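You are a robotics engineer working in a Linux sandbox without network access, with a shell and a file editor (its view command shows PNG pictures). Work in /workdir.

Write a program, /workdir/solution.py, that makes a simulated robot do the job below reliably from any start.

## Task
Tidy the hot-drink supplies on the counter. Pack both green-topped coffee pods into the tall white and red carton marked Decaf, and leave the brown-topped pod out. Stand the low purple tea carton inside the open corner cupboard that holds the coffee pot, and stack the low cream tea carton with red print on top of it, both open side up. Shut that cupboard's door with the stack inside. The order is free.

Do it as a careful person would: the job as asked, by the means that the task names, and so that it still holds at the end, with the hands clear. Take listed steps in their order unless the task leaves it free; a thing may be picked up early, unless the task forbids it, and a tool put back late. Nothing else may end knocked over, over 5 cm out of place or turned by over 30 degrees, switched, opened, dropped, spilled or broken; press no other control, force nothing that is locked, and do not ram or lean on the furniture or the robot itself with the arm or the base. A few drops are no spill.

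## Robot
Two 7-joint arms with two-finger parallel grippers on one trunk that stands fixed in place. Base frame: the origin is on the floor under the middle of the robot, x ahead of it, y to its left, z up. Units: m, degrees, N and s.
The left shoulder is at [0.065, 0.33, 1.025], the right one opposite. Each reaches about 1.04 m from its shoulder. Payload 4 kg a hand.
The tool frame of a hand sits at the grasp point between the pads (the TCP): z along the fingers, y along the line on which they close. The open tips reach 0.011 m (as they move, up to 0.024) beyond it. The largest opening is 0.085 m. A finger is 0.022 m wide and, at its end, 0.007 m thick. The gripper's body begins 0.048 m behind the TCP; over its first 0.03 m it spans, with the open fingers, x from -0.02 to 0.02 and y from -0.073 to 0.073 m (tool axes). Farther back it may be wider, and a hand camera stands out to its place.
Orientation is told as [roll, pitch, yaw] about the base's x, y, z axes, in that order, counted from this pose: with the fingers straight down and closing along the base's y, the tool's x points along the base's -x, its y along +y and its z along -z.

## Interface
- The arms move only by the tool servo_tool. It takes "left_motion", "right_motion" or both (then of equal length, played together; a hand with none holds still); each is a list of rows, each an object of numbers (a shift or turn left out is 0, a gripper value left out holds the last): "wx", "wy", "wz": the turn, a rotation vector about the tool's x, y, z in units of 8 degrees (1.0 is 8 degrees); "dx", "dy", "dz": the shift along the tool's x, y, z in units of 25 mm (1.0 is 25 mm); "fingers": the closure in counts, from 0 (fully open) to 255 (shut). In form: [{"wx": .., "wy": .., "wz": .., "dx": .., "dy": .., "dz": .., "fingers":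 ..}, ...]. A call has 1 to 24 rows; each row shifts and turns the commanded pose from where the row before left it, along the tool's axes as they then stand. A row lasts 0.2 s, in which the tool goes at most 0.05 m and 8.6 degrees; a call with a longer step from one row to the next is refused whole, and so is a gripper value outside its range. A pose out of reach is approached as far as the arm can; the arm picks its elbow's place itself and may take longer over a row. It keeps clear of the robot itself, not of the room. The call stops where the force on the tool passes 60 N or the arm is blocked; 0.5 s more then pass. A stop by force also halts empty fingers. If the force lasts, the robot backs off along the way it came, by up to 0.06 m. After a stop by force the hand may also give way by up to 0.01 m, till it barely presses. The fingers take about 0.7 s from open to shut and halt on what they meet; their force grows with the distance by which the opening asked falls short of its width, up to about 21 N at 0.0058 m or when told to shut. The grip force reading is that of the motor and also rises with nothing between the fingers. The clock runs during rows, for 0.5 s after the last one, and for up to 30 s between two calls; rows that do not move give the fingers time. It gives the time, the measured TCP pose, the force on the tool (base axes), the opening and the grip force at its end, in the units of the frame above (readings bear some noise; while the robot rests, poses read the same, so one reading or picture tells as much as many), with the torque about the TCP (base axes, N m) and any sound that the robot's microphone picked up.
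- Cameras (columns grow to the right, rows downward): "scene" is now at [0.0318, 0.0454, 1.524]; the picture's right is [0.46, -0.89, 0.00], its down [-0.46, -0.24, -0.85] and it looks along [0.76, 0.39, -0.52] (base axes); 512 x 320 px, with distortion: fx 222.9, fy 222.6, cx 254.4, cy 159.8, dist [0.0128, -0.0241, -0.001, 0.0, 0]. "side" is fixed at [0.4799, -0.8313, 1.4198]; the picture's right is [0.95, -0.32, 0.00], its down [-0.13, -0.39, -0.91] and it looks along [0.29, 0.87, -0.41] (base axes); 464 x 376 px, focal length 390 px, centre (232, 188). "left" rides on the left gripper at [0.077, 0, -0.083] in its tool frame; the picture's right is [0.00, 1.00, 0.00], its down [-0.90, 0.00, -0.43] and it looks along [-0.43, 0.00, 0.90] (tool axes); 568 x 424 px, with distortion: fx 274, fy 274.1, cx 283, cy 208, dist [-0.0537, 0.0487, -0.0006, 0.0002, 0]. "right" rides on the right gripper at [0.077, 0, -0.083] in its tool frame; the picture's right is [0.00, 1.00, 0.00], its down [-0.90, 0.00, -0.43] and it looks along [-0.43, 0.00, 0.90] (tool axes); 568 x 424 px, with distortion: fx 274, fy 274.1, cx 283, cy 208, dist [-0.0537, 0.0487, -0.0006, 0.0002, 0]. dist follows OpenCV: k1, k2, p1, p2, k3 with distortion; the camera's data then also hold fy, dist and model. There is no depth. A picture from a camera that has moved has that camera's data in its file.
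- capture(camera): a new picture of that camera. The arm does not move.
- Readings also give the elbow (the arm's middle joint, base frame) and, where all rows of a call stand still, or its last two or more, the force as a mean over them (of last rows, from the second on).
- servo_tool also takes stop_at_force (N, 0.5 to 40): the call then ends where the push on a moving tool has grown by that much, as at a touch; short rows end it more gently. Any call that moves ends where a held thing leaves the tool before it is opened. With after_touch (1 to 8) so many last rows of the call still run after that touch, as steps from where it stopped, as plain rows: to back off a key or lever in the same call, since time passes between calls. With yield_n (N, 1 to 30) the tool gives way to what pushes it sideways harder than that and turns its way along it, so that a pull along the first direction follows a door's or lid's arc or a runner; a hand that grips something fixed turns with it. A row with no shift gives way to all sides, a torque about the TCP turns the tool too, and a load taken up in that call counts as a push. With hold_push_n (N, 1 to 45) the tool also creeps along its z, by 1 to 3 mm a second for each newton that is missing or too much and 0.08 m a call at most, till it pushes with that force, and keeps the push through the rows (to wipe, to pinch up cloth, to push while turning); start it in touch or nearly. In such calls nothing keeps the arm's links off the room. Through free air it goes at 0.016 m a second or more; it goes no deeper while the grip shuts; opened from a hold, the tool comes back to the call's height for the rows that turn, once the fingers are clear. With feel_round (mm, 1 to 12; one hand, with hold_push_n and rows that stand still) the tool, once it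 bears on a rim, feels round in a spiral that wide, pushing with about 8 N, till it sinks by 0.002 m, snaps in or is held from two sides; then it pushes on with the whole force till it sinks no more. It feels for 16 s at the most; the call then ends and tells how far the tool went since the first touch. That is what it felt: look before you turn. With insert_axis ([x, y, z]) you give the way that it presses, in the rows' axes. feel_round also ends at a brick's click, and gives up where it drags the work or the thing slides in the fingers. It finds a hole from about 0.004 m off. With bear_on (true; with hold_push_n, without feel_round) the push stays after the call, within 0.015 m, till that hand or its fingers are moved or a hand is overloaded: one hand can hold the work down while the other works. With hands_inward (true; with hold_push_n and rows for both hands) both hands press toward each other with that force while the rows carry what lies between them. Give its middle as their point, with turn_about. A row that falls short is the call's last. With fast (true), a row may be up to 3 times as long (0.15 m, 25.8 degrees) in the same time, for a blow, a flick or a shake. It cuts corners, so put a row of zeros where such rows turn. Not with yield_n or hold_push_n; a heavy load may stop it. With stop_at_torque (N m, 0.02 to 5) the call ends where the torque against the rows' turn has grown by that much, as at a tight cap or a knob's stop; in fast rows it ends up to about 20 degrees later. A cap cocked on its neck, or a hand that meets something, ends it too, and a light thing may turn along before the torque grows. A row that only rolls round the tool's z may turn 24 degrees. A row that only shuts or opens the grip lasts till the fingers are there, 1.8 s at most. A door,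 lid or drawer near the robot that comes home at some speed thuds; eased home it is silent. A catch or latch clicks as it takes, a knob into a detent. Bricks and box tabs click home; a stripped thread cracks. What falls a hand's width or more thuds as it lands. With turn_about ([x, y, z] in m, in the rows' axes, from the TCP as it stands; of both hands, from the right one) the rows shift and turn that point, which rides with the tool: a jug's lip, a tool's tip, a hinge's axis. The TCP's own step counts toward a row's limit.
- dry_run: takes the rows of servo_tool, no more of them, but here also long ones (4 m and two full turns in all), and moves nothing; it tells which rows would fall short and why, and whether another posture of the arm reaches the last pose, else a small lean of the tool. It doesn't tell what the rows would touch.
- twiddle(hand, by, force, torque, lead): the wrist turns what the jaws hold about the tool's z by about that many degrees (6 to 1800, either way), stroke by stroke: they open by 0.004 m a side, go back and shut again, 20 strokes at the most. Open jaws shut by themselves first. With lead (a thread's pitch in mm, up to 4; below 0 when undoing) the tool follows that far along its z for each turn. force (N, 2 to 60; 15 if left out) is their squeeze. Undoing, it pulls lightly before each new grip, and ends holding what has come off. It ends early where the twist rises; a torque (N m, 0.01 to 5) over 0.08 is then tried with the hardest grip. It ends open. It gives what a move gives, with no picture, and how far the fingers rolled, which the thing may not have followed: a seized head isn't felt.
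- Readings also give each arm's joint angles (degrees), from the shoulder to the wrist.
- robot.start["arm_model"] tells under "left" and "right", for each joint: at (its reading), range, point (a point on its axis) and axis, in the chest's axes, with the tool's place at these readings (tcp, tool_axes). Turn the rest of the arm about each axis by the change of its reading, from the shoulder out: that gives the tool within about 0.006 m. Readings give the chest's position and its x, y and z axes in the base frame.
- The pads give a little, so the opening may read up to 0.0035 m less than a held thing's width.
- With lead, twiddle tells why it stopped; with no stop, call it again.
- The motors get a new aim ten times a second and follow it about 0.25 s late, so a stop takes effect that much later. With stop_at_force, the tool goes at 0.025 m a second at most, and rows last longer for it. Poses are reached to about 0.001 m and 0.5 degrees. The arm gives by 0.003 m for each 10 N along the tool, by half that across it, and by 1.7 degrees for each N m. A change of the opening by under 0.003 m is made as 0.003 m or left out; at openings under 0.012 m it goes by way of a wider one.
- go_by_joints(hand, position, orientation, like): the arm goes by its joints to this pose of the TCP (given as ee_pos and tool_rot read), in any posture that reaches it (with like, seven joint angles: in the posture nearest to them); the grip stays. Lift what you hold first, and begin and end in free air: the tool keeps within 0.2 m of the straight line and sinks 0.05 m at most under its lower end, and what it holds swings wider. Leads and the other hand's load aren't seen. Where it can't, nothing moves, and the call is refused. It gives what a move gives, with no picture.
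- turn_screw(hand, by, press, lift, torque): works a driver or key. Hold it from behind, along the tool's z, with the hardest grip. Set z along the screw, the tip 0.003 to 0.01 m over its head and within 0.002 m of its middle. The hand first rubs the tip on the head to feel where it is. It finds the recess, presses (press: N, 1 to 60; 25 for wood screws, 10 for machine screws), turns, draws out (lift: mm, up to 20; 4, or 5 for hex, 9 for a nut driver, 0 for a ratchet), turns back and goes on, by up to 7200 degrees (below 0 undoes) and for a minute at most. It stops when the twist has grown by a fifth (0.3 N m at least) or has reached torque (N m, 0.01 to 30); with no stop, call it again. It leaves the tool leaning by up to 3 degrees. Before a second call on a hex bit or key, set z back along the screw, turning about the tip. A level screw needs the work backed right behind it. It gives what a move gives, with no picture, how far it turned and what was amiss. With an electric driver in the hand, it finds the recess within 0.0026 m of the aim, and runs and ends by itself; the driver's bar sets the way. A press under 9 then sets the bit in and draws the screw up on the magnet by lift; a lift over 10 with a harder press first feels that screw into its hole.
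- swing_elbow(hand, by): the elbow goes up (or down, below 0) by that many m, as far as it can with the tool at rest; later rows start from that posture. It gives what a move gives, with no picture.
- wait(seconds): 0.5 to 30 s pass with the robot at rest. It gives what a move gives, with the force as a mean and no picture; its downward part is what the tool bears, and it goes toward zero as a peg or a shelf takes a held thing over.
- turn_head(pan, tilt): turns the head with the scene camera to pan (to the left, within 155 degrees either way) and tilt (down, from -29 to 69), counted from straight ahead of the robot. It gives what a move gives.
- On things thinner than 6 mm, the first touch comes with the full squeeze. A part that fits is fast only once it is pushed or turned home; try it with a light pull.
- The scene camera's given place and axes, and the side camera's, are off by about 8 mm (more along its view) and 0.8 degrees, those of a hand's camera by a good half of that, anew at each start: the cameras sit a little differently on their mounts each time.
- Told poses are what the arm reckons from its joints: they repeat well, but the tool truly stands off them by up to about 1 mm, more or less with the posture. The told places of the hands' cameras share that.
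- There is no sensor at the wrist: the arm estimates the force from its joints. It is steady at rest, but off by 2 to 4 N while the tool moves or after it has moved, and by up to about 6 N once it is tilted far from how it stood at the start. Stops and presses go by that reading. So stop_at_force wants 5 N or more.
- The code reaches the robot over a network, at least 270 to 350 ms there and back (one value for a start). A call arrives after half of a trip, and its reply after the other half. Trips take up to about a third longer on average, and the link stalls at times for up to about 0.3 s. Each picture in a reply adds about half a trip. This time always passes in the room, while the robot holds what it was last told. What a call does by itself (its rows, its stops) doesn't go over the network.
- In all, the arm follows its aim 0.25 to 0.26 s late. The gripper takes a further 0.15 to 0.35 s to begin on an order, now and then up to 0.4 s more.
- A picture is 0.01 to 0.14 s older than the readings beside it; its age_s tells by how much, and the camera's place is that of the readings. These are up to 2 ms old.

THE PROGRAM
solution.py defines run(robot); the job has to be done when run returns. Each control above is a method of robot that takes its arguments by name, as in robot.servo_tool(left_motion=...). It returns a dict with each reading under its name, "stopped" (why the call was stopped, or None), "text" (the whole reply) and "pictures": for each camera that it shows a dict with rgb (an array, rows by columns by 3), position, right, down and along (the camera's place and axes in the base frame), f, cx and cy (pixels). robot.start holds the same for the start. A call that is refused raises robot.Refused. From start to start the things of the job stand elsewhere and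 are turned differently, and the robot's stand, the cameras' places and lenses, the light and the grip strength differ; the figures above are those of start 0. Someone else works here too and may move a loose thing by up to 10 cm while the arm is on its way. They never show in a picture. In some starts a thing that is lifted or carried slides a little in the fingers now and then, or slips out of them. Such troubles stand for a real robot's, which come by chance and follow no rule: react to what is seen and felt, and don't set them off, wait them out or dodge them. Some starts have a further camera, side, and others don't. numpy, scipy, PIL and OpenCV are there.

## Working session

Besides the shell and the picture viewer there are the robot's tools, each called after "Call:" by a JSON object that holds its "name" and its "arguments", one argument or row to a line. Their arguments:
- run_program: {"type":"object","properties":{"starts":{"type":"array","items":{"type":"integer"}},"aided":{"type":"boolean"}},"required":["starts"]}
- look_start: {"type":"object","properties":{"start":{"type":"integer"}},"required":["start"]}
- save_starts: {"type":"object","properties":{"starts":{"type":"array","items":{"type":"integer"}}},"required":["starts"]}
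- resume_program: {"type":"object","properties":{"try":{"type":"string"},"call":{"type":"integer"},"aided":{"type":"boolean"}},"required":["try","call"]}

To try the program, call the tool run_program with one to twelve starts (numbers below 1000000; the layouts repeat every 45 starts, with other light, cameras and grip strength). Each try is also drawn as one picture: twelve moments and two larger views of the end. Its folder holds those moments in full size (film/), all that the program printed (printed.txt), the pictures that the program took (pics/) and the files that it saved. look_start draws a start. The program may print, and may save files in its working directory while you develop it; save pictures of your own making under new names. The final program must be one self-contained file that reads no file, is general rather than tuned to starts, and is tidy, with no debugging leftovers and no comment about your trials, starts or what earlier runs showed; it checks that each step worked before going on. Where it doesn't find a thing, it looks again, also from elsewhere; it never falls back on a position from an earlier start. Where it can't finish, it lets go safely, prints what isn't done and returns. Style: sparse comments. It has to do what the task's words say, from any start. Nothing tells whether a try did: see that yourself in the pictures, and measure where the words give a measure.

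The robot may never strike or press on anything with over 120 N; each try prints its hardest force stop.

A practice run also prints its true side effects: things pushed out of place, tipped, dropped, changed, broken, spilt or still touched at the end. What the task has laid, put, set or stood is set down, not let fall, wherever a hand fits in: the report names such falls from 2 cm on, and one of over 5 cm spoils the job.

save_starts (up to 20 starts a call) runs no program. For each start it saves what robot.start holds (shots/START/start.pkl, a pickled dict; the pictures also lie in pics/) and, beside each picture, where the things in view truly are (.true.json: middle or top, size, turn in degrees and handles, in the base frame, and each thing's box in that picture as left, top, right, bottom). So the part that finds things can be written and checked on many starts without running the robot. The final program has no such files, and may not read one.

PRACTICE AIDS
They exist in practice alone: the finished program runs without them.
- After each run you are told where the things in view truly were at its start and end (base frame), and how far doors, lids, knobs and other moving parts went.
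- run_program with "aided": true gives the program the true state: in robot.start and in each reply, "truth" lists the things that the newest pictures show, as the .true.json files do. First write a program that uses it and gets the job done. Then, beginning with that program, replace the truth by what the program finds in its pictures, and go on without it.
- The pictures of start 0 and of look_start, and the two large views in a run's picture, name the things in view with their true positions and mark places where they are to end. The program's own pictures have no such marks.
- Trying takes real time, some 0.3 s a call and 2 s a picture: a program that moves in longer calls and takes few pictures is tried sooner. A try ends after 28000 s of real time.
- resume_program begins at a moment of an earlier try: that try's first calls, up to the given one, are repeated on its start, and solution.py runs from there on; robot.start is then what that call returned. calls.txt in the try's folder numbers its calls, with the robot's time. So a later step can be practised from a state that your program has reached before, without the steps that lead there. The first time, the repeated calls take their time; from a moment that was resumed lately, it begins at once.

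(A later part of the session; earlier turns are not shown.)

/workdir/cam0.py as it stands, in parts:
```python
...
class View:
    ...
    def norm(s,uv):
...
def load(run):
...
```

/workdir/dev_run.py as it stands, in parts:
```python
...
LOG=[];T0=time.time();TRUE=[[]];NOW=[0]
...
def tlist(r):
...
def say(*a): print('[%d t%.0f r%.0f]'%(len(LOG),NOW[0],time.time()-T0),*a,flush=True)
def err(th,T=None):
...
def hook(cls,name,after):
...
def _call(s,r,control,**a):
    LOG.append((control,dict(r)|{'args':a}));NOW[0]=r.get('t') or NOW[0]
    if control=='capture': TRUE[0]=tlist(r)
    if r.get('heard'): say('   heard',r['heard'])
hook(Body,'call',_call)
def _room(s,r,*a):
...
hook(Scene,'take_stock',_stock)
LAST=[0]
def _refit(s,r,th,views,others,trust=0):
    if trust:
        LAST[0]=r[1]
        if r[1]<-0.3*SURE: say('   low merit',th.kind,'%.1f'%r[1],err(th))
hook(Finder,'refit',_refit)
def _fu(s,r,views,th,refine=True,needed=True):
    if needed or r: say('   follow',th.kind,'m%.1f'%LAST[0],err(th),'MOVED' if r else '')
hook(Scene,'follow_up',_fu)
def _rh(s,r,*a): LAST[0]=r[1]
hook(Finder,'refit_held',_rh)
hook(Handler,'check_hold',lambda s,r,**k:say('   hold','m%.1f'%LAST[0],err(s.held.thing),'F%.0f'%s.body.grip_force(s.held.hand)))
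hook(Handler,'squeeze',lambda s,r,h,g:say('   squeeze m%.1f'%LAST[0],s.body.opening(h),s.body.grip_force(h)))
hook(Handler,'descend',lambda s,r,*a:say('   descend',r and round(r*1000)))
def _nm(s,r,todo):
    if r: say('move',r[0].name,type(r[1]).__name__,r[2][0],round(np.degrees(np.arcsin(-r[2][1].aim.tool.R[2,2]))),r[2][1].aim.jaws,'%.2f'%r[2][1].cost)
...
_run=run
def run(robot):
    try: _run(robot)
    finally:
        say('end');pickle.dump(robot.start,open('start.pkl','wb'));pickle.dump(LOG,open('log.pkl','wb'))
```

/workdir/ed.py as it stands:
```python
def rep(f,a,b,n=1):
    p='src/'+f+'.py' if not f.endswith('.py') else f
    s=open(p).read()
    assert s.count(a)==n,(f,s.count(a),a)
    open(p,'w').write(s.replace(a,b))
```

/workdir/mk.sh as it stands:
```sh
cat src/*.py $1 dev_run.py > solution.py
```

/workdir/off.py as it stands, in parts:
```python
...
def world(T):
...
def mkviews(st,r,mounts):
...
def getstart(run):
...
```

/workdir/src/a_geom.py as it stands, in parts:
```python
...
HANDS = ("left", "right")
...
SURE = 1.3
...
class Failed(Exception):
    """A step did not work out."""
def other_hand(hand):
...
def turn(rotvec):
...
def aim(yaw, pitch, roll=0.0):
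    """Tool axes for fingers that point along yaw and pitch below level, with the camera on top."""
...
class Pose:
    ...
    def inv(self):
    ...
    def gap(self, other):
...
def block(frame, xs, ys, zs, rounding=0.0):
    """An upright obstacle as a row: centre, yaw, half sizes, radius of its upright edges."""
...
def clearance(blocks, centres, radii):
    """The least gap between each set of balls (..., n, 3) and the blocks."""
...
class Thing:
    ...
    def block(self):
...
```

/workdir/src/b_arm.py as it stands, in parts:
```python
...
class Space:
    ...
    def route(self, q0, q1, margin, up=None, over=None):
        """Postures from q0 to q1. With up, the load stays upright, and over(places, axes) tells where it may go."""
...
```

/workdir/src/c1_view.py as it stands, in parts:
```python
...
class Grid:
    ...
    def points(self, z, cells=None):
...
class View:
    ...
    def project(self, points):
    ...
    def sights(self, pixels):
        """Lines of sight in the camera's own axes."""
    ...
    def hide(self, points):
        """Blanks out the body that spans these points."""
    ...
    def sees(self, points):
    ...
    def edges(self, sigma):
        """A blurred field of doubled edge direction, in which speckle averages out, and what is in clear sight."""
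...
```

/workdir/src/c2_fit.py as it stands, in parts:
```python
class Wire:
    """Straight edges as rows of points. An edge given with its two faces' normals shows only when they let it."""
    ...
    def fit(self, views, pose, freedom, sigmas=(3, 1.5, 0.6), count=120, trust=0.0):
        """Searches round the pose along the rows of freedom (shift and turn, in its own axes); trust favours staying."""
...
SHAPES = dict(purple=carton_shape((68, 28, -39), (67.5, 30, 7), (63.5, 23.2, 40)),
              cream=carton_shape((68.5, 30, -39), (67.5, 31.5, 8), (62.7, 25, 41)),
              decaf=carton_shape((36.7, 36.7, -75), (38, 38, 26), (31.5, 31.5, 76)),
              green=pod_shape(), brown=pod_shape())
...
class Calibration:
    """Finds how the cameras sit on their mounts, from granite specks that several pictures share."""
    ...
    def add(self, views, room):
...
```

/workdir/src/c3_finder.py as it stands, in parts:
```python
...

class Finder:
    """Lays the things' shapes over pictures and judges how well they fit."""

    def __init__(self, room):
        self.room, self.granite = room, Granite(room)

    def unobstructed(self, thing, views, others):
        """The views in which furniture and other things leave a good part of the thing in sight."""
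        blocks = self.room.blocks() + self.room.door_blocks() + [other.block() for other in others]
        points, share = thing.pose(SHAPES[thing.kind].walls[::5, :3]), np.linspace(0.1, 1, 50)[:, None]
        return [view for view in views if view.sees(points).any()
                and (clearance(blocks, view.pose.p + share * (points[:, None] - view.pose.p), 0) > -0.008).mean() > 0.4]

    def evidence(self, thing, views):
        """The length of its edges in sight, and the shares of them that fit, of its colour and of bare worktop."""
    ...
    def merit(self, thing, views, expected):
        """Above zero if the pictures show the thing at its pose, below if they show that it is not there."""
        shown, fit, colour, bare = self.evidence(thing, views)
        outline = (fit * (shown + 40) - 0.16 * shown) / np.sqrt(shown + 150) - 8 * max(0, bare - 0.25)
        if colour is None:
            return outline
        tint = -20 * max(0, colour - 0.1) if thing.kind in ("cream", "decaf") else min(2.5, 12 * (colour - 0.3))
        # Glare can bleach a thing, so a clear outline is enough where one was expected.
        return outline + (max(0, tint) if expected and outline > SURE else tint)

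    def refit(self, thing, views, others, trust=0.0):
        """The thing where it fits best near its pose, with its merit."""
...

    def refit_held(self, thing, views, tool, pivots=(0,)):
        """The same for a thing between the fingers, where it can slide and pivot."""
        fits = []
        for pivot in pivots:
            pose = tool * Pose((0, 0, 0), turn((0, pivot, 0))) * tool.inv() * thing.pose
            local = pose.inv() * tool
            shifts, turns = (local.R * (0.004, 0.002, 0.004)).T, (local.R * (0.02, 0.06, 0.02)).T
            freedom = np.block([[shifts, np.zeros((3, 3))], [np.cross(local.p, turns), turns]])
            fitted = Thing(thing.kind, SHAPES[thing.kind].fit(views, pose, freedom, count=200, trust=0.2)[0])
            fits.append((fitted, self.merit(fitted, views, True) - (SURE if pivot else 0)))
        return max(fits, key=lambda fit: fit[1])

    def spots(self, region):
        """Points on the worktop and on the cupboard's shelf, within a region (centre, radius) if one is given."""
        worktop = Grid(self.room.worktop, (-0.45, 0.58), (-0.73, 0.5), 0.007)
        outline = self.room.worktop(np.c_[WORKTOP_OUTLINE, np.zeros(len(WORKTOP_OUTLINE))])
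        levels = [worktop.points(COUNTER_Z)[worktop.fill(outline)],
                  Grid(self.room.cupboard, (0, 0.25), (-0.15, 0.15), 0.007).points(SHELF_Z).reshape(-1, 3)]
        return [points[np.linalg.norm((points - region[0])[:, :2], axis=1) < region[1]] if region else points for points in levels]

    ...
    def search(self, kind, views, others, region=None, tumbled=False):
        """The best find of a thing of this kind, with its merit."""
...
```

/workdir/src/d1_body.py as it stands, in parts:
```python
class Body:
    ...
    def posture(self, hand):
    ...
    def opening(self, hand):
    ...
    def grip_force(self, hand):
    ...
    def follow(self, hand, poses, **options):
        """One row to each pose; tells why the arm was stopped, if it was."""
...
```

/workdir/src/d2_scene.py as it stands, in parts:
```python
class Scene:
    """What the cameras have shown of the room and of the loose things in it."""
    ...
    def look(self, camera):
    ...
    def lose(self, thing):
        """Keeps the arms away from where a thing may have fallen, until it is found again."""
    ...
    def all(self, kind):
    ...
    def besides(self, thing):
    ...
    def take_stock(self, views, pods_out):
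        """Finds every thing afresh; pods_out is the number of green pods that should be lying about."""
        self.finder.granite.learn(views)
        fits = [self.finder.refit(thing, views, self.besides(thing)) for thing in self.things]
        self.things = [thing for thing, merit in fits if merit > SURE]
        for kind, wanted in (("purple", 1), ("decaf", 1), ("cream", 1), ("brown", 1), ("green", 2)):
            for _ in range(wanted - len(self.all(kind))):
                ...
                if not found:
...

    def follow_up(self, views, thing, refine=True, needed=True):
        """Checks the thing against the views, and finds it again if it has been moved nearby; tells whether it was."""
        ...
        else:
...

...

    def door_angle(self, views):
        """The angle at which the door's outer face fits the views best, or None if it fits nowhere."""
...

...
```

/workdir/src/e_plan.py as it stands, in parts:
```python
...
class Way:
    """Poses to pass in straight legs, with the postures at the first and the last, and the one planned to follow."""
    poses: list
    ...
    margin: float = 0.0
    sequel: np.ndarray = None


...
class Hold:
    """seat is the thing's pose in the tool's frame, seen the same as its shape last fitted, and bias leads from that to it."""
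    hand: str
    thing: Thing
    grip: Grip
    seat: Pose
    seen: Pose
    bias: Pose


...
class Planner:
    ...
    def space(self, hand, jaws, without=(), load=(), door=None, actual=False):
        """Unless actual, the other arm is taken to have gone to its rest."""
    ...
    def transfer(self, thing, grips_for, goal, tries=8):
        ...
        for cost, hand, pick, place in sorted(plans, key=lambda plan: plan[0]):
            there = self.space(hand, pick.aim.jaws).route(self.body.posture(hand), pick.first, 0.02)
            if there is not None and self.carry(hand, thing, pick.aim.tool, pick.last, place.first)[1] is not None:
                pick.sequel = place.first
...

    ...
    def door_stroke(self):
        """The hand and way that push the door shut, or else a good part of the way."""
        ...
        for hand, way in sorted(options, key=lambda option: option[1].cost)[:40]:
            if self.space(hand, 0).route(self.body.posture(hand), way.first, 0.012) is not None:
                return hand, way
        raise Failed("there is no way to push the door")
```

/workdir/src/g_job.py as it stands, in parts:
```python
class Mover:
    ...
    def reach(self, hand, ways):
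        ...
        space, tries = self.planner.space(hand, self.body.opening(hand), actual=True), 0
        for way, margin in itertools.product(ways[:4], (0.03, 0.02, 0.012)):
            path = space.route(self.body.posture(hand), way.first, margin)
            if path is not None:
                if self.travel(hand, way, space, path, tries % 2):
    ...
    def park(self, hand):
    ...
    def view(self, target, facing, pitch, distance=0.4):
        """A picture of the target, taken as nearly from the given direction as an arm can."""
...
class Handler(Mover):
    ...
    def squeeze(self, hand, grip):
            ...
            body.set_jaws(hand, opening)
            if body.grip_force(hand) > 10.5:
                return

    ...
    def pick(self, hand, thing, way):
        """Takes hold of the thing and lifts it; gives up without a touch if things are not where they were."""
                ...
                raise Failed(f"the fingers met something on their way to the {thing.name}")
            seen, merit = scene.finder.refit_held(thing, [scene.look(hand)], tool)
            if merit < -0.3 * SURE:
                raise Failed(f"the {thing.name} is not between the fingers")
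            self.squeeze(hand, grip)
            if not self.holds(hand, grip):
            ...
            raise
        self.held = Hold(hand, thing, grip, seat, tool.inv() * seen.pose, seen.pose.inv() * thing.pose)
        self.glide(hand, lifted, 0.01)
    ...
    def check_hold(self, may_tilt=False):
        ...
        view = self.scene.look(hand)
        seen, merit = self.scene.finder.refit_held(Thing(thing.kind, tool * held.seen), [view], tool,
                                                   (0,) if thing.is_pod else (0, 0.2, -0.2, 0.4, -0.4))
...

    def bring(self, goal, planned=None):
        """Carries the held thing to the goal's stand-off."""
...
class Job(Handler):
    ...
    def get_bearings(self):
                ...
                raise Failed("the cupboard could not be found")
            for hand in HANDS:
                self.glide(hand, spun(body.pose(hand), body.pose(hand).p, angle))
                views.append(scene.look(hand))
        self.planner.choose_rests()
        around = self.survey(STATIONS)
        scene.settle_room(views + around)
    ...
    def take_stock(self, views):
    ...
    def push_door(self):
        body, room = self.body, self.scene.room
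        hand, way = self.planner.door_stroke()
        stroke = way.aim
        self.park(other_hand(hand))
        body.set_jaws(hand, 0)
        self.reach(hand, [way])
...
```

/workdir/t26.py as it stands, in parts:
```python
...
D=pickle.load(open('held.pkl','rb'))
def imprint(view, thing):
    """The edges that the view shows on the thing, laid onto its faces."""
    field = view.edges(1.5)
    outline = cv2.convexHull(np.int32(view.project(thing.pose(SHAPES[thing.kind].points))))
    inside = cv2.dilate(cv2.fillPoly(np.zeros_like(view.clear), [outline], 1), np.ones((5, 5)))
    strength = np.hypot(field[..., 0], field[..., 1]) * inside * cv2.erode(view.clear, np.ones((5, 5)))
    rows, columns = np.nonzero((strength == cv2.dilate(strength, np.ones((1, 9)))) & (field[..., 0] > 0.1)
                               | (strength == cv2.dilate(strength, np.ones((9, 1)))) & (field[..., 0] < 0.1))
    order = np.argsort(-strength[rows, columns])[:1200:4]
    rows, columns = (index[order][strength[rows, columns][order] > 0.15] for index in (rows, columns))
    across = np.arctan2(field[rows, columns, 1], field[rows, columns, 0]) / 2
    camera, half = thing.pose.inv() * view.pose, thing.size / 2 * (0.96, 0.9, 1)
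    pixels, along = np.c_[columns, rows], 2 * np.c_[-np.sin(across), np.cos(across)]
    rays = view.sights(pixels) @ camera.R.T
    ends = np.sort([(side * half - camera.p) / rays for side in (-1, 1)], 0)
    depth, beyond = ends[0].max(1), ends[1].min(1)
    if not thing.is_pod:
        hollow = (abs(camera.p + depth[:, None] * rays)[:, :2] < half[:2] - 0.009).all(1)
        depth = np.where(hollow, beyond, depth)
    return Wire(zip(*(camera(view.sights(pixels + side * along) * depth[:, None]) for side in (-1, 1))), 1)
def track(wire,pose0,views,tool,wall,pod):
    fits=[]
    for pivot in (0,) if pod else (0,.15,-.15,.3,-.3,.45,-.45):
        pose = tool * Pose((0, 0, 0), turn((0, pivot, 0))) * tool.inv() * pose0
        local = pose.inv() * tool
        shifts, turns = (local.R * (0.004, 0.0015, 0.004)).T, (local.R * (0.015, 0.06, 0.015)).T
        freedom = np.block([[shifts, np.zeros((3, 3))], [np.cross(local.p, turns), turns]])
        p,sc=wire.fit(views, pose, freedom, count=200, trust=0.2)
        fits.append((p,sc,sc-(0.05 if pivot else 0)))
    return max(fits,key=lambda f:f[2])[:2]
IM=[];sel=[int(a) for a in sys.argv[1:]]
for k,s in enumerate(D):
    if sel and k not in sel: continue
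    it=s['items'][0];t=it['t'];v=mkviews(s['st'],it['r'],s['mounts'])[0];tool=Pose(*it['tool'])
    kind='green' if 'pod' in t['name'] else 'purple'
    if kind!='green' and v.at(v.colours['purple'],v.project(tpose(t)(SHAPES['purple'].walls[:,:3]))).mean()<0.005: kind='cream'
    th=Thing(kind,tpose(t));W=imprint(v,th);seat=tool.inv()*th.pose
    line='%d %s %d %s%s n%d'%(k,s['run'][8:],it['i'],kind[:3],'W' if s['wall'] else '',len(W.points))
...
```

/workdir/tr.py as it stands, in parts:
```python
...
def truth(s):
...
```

```bash
cd /workdir; python - <<'EOF'
from ed import rep
# finder
rep('c3_finder','''        return [view for view in views if view.sees(points).any()
                and (clearance(blocks, view.pose.p + share * (points[:, None] - view.pose.p), 0) > -0.008).mean() > 0.4]
''','''        return [view for view in views for shown in [points[view.sees(points)]] if len(shown) > part * len(points)
                and (clearance(blocks, view.pose.p + share * (shown[:, None] - view.pose.p), 0) > -0.008).mean() > 0.4 + part / 2]
''')
rep('c3_finder','def unobstructed(self, thing, views, others):','def unobstructed(self, thing, views, others, part=0.0):')
rep('c3_finder','''        """The views in which furniture and other things leave a good part of the thing in sight."""''','''        """The views that take in more than this part of the thing, with little in front of it."""''')
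rep('c3_finder','''        # Glare can bleach a thing, so a clear outline is enough where one was expected.
        return outline + (max(0, tint) if expected and outline > SURE else tint)
''','''        # Glare can bleach a thing, so a clear outline is enough where one was expected; nowhere else.
        if expected and outline > SURE:
            return outline + max(0, tint)
        return min(0, outline + tint) if tint < -2 else outline + tint
''')
s=open('src/c3_finder.py').read()
a=s.index('    def refit_held(');b=s.index('    def spots(')
s=s[:a]+s[b:]
s=s.replace('''class Finder:''','''def imprint(view, thing):
    """The edges that the view shows on the thing, laid onto its faces."""
    field = view.edges(1.5)
    outline = cv2.convexHull(np.int32(view.project(thing.pose(SHAPES[thing.kind].points))))
    inside = cv2.dilate(cv2.fillPoly(np.zeros_like(view.clear), [outline], 1), np.ones((5, 5)))
    strength = np.hypot(field[..., 0], field[..., 1]) * inside * cv2.erode(view.clear, np.ones((5, 5)))
    crests = np.where(field[..., 0] > 0.1, cv2.dilate(strength, np.ones((1, 9))), cv2.dilate(strength, np.ones((9, 1))))
    rows, columns = np.nonzero((strength == crests) & (strength > 0.15))
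    if len(rows) < 40:
        raise Failed(f"the {thing.name} cannot be made out between the fingers")
    strongest = np.argsort(-strength[rows, columns])[:1200:4]
    rows, columns = rows[strongest], columns[strongest]
    across = np.arctan2(field[rows, columns, 1], field[rows, columns, 0]) / 2
    pixels, along = np.c_[columns, rows], 2 * np.c_[-np.sin(across), np.cos(across)]
    camera, half = thing.pose.inv() * view.pose, thing.size / 2 * (0.96, 0.9, 1)
    rays = view.sights(pixels) @ camera.R.T
    crossings = np.sort([(side * half - camera.p) / rays for side in (-1, 1)], 0)
    near, far = crossings[0].max(1), crossings[1].min(1)
    hollow = (abs(camera.p + near[:, None] * rays)[:, :2] < half[:2] - 0.009).all(1) & (not thing.is_pod)
    depth = np.where(hollow, far, near)[:, None]
    return Wire(zip(*(camera(view.sights(pixels + side * along) * depth) for side in (-1, 1))), 1)


def track(marks, view, tool, seat):
    """Where an imprinted thing now sits between the fingers, in which it can slide and pivot; and how well that fits."""
    fits = []
    for pivot in (0, 0.15, -0.15, 0.3, -0.3, 0.45, -0.45):
        pivoted = Pose((0, 0, 0), turn((0, pivot, 0))) * seat
        local = pivoted.inv()
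        shifts, turns = (local.R * (0.004, 0.0015, 0.004)).T, (local.R * (0.015, 0.06, 0.015)).T
        freedom = np.block([[shifts, np.zeros((3, 3))], [np.cross(local.p, turns), turns]])
        pose, score = marks.fit([view], tool * pivoted, freedom, count=200, trust=0.2)
        fits.append((tool.inv() * pose, score - (0.05 if pivot else 0)))
    return max(fits, key=lambda fit: fit[1])


class Finder:''')
open('src/c3_finder.py','w').write(s)
# scene
s=open('src/d2_scene.py').read()
a=s.index('    def follow_up(');b=s.index('    def door_angle(')
s=s[:a]+'''    def relocate(self, views, thing):
        """How well the views bear out the thing's pose, and where near it they show the thing best."""
        others = self.besides(thing)
        found, merit = self.finder.refit(thing, views, others, 0.35)
        if merit < 3 * SURE:
            elsewhere, better = self.finder.search(thing.kind, views, others, (thing.pose.p, 0.14), not thing.upright)
            if better > max(2 * SURE, merit + SURE):
                return elsewhere.pose, better
        return found.pose, merit

    def follow_up(self, views, thing, refine=True):
        """Checks a thing that the next step depends on; tells whether it has been moved."""
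        pose, merit = self.relocate(views, thing)
        if merit < -0.3 * SURE:
            self.lose(thing)
            raise Failed(f"the {thing.name} is no longer where it was")
        moved = merit > SURE and pose.gap(thing.pose)[0] > 0.012
        if moved or refine and merit > SURE:
            thing.pose = pose
        return moved

    def watch(self, views, *skipped):
        """Tells whether any of the other things that are in plain sight has been moved."""
        moved = False
        for thing in self.things:
            plain = thing not in skipped and self.finder.unobstructed(thing, views, self.besides(thing), 0.5)
            if plain and self.finder.refit(thing, plain, self.besides(thing), 0.35)[1] < -0.3 * SURE:
                pose, merit = self.relocate(views, thing)
                if merit > 2 * SURE:
                    thing.pose, moved = pose, True
        return moved

'''+s[b:]
s=s.replace('"""How well the views bear out the thing\'s pose, and where near it they show the thing best."""','"""The pose at or near the known one at which the views show the thing best, and its merit."""')
open('src/d2_scene.py','w').write(s)
rep('d2_scene','(("purple", 1), ("decaf", 1), ("cream", 1)','(("decaf", 1), ("purple", 1), ("cream", 1)')
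# plan
rep('e_plan','''    """seat is the thing's pose in the tool's frame, seen the same as its shape last fitted, and bias leads from that to it."""
    hand: str
    thing: Thing
    grip: Grip
    seat: Pose
    seen: Pose
    bias: Pose
''','''    """The thing's pose in the tool's frame: as it was taken, as last seen, and as it will be once it stands level."""
    hand: str
    thing: Thing
    grip: Grip
    marks: Wire
    taken: Pose
    seen: Pose
    seat: Pose
''')
rep('e_plan','''    sequel: np.ndarray = None
''','''    path: np.ndarray = None
    sequel: np.ndarray = None
''')
rep('e_plan','''    """Poses to pass in straight legs, with the postures at the first and the last, and the one planned to follow."""''','''    """Poses to pass in straight legs; the postures at the first and the last, on the way there, and planned to follow."""''')
rep('e_plan','''            there = self.space(hand, pick.aim.jaws).route(self.body.posture(hand), pick.first, 0.02)
            if there is not None and''','''            pick.path = self.space(hand, pick.aim.jaws).route(self.body.posture(hand), pick.first, 0.02)
            if pick.path is not None and''')
rep('e_plan','''            if self.space(hand, 0).route(self.body.posture(hand), way.first, 0.012) is not None:
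''','''            way.path = self.space(hand, 0).route(self.body.posture(hand), way.first, 0.012)
            if way.path is not None:
''')
# job
rep('g_job','''        for way, margin in itertools.product(ways[:4], (0.03, 0.02, 0.012)):
            path = space.route(self.body.posture(hand), way.first, margin)
''','''        for way, margin in itertools.product(ways[:4], (0.03, 0.02, 0.012, 0.012)):
            path = space.route(self.body.posture(hand), way.first, margin)
            if path is None and margin < 0.02 and not tries:
                path = way.path
''')
rep('g_job','''            if body.grip_force(hand) > 10.5:
''','''            # The force peaks briefly at the first touch, before the jaws are set any tighter than the thing.
            if body.grip_force(hand) > 10.5 and body.opening(hand) > opening + 0.002:
''')
rep('g_job','''            seen, merit = scene.finder.refit_held(thing, [scene.look(hand)], tool)
            if merit < -0.3 * SURE:
                raise Failed(f"the {thing.name} is not between the fingers")
''','''            view = scene.look(hand)
            if scene.follow_up([view], thing, False):
                raise Failed(f"the {thing.name} is not between the fingers")
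            marks, seat = imprint(view, thing), body.pose(hand).inv() * thing.pose
''')
rep('g_job','Hold(hand, thing, grip, seat, tool.inv() * seen.pose, seen.pose.inv() * thing.pose)','Hold(hand, thing, grip, marks, seat, seat, seat)')
s=open('src/g_job.py').read()
a=s.index('        seen, merit = self.scene.finder.refit_held(Thing');b=s.index('    def bring(')
s=s[:a]+'''        seen, score = track(held.marks, view, tool, held.seen)
        if score > 0.13:
            held.seen, pose = seen, tool * seen
            level = turn(np.cross(pose.R[:, 2], thing.pose.R[:, 2]))
            thing.pose = Pose(pose.p, thing.pose.R) if thing.is_pod else Pose(tool.p + level @ (pose.p - tool.p), level @ pose.R)
            held.seat = tool.inv() * thing.pose
        slid, tilted = held.taken.gap(held.seat)[0] > 0.018, held.taken.gap(held.seen)[1] > 0.16
        if not (thing.is_pod or may_tilt) and (slid or tilted or score < 0.1):
            raise Failed(f"the {thing.name} has shifted in the fingers")
        view.hide((tool * held.seen)(SHAPES[thing.kind].points))
        return [view]

'''+s[b:]
open('src/g_job.py','w').write(s)
rep('g_job','''        hand, way = self.planner.door_stroke()
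        stroke = way.aim
        self.park(other_hand(hand))
''','''        for hand in HANDS:
            self.park(hand)
        hand, way = self.planner.door_stroke()
        stroke = way.aim
''')
s=open('dev_run.py').read()
a=s.index('LAST=[0]');b=s.index("hook(Handler,'descend'")
s=s[:a]+'''LAST=[0]
def _rl(s,r,views,th):
    LAST[0]=r[1]
    if r[1]<SURE: say('   low merit',th.kind,'%.1f'%r[1],err(th))
hook(Scene,'relocate',_rl)
def _fu(s,r,views,th,refine=True):
    say('   follow',th.kind,'m%.1f'%LAST[0],err(th),'MOVED' if r else '')
hook(Scene,'follow_up',_fu)
hook(Scene,'watch',lambda s,r,*a:r and say('   WATCH',[(t.kind,err(t)) for t in s.things]))
_track=track
def track(*a):
    r=_track(*a);LAST[0]=r[1];LAST.append(np.degrees(r[0].gap(a[3])[1]));return r
hook(Handler,'check_hold',lambda s,r,**k:say('   hold','s%.2f'%LAST[0],err(s.held.thing),'F%.0f'%s.body.grip_force(s.held.hand),'slid %.0f turned %.0f'%(1000*s.held.taken.gap(s.held.seen)[0],np.degrees(s.held.taken.gap(s.held.seen)[1]))))
hook(Handler,'squeeze',lambda s,r,h,g:say('   squeeze',s.body.opening(h),s.body.grip_force(h)))
'''+s[b:]
s=s.replace("    if control=='capture': TRUE[0]=tlist(r)\n","    if control=='capture': TRUE[0]=tlist(r)\n    if time.time()-T0>2400 and not CUT: CUT.append(1);raise Cut()\n")
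s=s.replace("LOG=[];","class Cut(BaseException): pass\nCUT=[];LOG=[];")
s=s.replace("    try: _run(robot)\n","    try: _run(robot)\n    except Cut: say('CUT')\n")
open('dev_run.py','w').write(s)
EOF
cat > t27.py <<'EOF'
# first stock with present code on logged views
from off import *
for run in sys.argv[1:]:
    st=getstart(run);C=Calibration();V0=mkviews(st,st,C.mounts);L=pickle.load(open(run+'/log.pkl','rb'))[:46];r0=dict(st);V=[]
    for c,r in L:
        r0.update(r)
        if c=='capture': V+=mkviews(st,r0,C.mounts)
    T=truth(int(run.split('start')[-1]));R=world(T);V=V[:9];C.add([v for v in V0 if v.camera in HANDS]+V,R)
    s=Scene(None);s.room=R;s.finder=Finder(R);t=time.time();s.take_stock(V,2);o=''
    for th in s.things:
        tt=min([t for t in T if 'centre' in t],key=lambda t:np.linalg.norm(th.pose.p-t['centre']));Vs=s.finder.unobstructed(th,V,s.besides(th));e=s.finder.evidence(th,Vs)
        o+=' | %s e%.0f m%.1f c%.2f n%d'%(th.kind,1000*np.linalg.norm(th.pose.p-tt['centre']),s.finder.merit(th,Vs,False),e[2],len(Vs))
    print(run[8:],'%.0fs'%(time.time()-t),o,flush=True)
EOF
(python t27.py runs/019_start{26,0,8} > /tmp/a.txt 2>&1 &  python t27.py runs/019_start{40,14} runs/018_start24 > /tmp/b.txt 2>&1; wait); cat /tmp/a.txt /tmp/b.txt
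```

```text
_start26 22s  | decaf e2 m13.2 c0.00 n7 | purple e1 m2.8 c0.31 n6 | cream e1 m7.8 c0.00 n7 | brown e224 m7.8 c0.80 n7 | green e2 m10.1 c1.00 n6 | green e1 m9.1 c1.00 n5
_start0 17s  | decaf e3 m7.1 c0.00 n5 | purple e2 m10.5 c0.60 n7 | cream e1 m8.0 c0.00 n7 | brown e175 m7.0 c0.75 n5 | green e1 m11.4 c0.99 n7 | green e1 m8.6 c1.00 n5
_start8 18s  | decaf e1 m13.5 c0.00 n7 | purple e2 m10.9 c0.59 n7 | cream e1 m9.2 c0.00 n7 | brown e128 m9.6 c0.73 n7 | green e1 m12.8 c0.99 n7 | green e1 m9.8 c1.00 n7
_start40 17s  | decaf e1 m11.7 c0.00 n7 | purple e1 m6.2 c0.42 n5 | cream e2 m9.5 c0.00 n6 | brown e210 m9.0 c0.72 n5 | green e1 m9.7 c0.99 n6 | green e2 m9.2 c1.00 n5
_start14 13s  | decaf e1 m11.1 c0.00 n7 | purple e1 m11.3 c0.58 n6 | cream e2 m9.3 c0.00 n7 | brown e153 m8.6 c0.74 n6 | green e2 m10.2 c0.96 n7 | green e2 m8.9 c0.98 n6
_start24 16s  | decaf e0 m10.3 c0.00 n7 | purple e1 m10.3 c0.64 n9 | cream e1 m8.6 c0.00 n6 | brown e0 m12.0 c0.78 n7 | green e0 m13.2 c0.99 n7 | green e0 m11.1 c0.99 n7
```

```bash
cd /workdir; sh mk.sh; python -c "import solution" && wc -l src/*.py solution.py; cat dev_run.py
```

```text
   216 src/a_geom.py
   217 src/b_arm.py
   141 src/c1_view.py
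   243 src/c2_fit.py
   138 src/c3_finder.py
    66 src/d1_body.py
   123 src/d2_scene.py
   301 src/e_plan.py
    75 src/f_goals.py
   430 src/g_job.py
  2018 solution.py
  3968 total


import pickle, time, traceback
np.set_printoptions(precision=3,suppress=True,linewidth=200)
class Cut(BaseException): pass
CUT=[];LOG=[];T0=time.time();TRUE=[[]];NOW=[0]
KIND={'decaf coffee pod':'green','dark roast coffee pod':'brown','coffee pod box':'decaf','tea box':'tea'}
def tlist(r):
    T=r.get('truth') or []
    return T['things'] if isinstance(T,dict) else T
def say(*a): print('[%d t%.0f r%.0f]'%(len(LOG),NOW[0],time.time()-T0),*a,flush=True)
def err(th,T=None):
    c=[t for t in (T or TRUE[0]) if KIND.get(t['name'])==('tea' if th.kind in('purple','cream') else th.kind)]
    if not c: return '?'
    t=min(c,key=lambda t:np.linalg.norm(th.pose.p-t['centre']))
    return 'e%s'%np.int32(np.round((th.pose.p-t['centre'])*1000))+('' if th.is_pod else '%.0f'%wrap(np.degrees(th.pose.yaw)-t['yaw'],90))+(' tilt%d'%t['tilt'] if t['tilt']>2 else '')
def hook(cls,name,after):
    f=getattr(cls,name)
    def g(s,*a,**k):
        r=f(s,*a,**k);after(s,r,*a,**k);return r
    setattr(cls,name,g)
def _call(s,r,control,**a):
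    LOG.append((control,dict(r)|{'args':a}));NOW[0]=r.get('t') or NOW[0]
    if control=='capture': TRUE[0]=tlist(r)
    if time.time()-T0>2400 and not CUT: CUT.append(1);raise Cut()
    if r.get('heard'): say('   heard',r['heard'])
hook(Body,'call',_call)
def _room(s,r,*a):
    g=[t for t in tlist(s.body.robot.start) if t['name']=='appliance garage']
    if g:
        yaw=np.radians(g[0]['yaw']+90);c=np.array(g[0]['top'])-0.19*heading(yaw);d=Pose.flat(c[0],c[1],yaw).inv()*s.room.cupboard
        say('room e',(d.p[:2]*1000).round(),'%.1f'%np.degrees(d.yaw))
hook(Scene,'settle_room',_room)
def _stock(s,r,views,n):
    T=[t for c,r in LOG[-70:] if c=='capture' for t in tlist(r)]
    say('stock',len(views),'views;','; '.join('%s %s %s'%(t.kind,s.room.worktop.inv()(t.pose.p).round(2),err(t,T) if T else '') for t in s.things))
hook(Scene,'take_stock',_stock)
LAST=[0]
def _rl(s,r,views,th):
    LAST[0]=r[1]
    if r[1]<SURE: say('   low merit',th.kind,'%.1f'%r[1],err(th))
hook(Scene,'relocate',_rl)
def _fu(s,r,views,th,refine=True):
    say('   follow',th.kind,'m%.1f'%LAST[0],err(th),'MOVED' if r else '')
hook(Scene,'follow_up',_fu)
hook(Scene,'watch',lambda s,r,*a:r and say('   WATCH',[(t.kind,err(t)) for t in s.things]))
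_track=track
def track(*a):
    r=_track(*a);LAST[0]=r[1];LAST.append(np.degrees(r[0].gap(a[3])[1]));return r
hook(Handler,'check_hold',lambda s,r,**k:say('   hold','s%.2f'%LAST[0],err(s.held.thing),'F%.0f'%s.body.grip_force(s.held.hand),'slid %.0f turned %.0f'%(1000*s.held.taken.gap(s.held.seen)[0],np.degrees(s.held.taken.gap(s.held.seen)[1]))))
hook(Handler,'squeeze',lambda s,r,h,g:say('   squeeze',s.body.opening(h),s.body.grip_force(h)))
hook(Handler,'descend',lambda s,r,*a:say('   descend',r and round(r*1000)))
def _nm(s,r,todo):
    if r: say('move',r[0].name,type(r[1]).__name__,r[2][0],round(np.degrees(np.arcsin(-r[2][1].aim.tool.R[2,2]))),r[2][1].aim.jaws,'%.2f'%r[2][1].cost)
    elif todo: say('no move',[t.name for t,_ in todo])
hook(Job,'next_move',_nm)
hook(Planner,'door_stroke',lambda s,r:say('door',r[0],np.round([r[1].aim.end,r[1].aim.pitch,r[1].aim.roll,*r[1].aim.slants],2)))
hook(Job,'push_door',lambda s,r:say('door at %.1f'%np.degrees(s.scene.room.door_angle)))
hook(Scene,'door_angle',lambda s,r,v:say('door seen',r))
def _tr(s,r,h,way,space,path,bj):
    if not r: say('   travel missed',h,LOG[-1][0],LOG[-1][1].get('stopped'))
hook(Mover,'travel',_tr)
_run=run
def run(robot):
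    try: _run(robot)
    except Cut: say('CUT')
    finally:
        say('end');pickle.dump(robot.start,open('start.pkl','wb'));pickle.dump(LOG,open('log.pkl','wb'))
```

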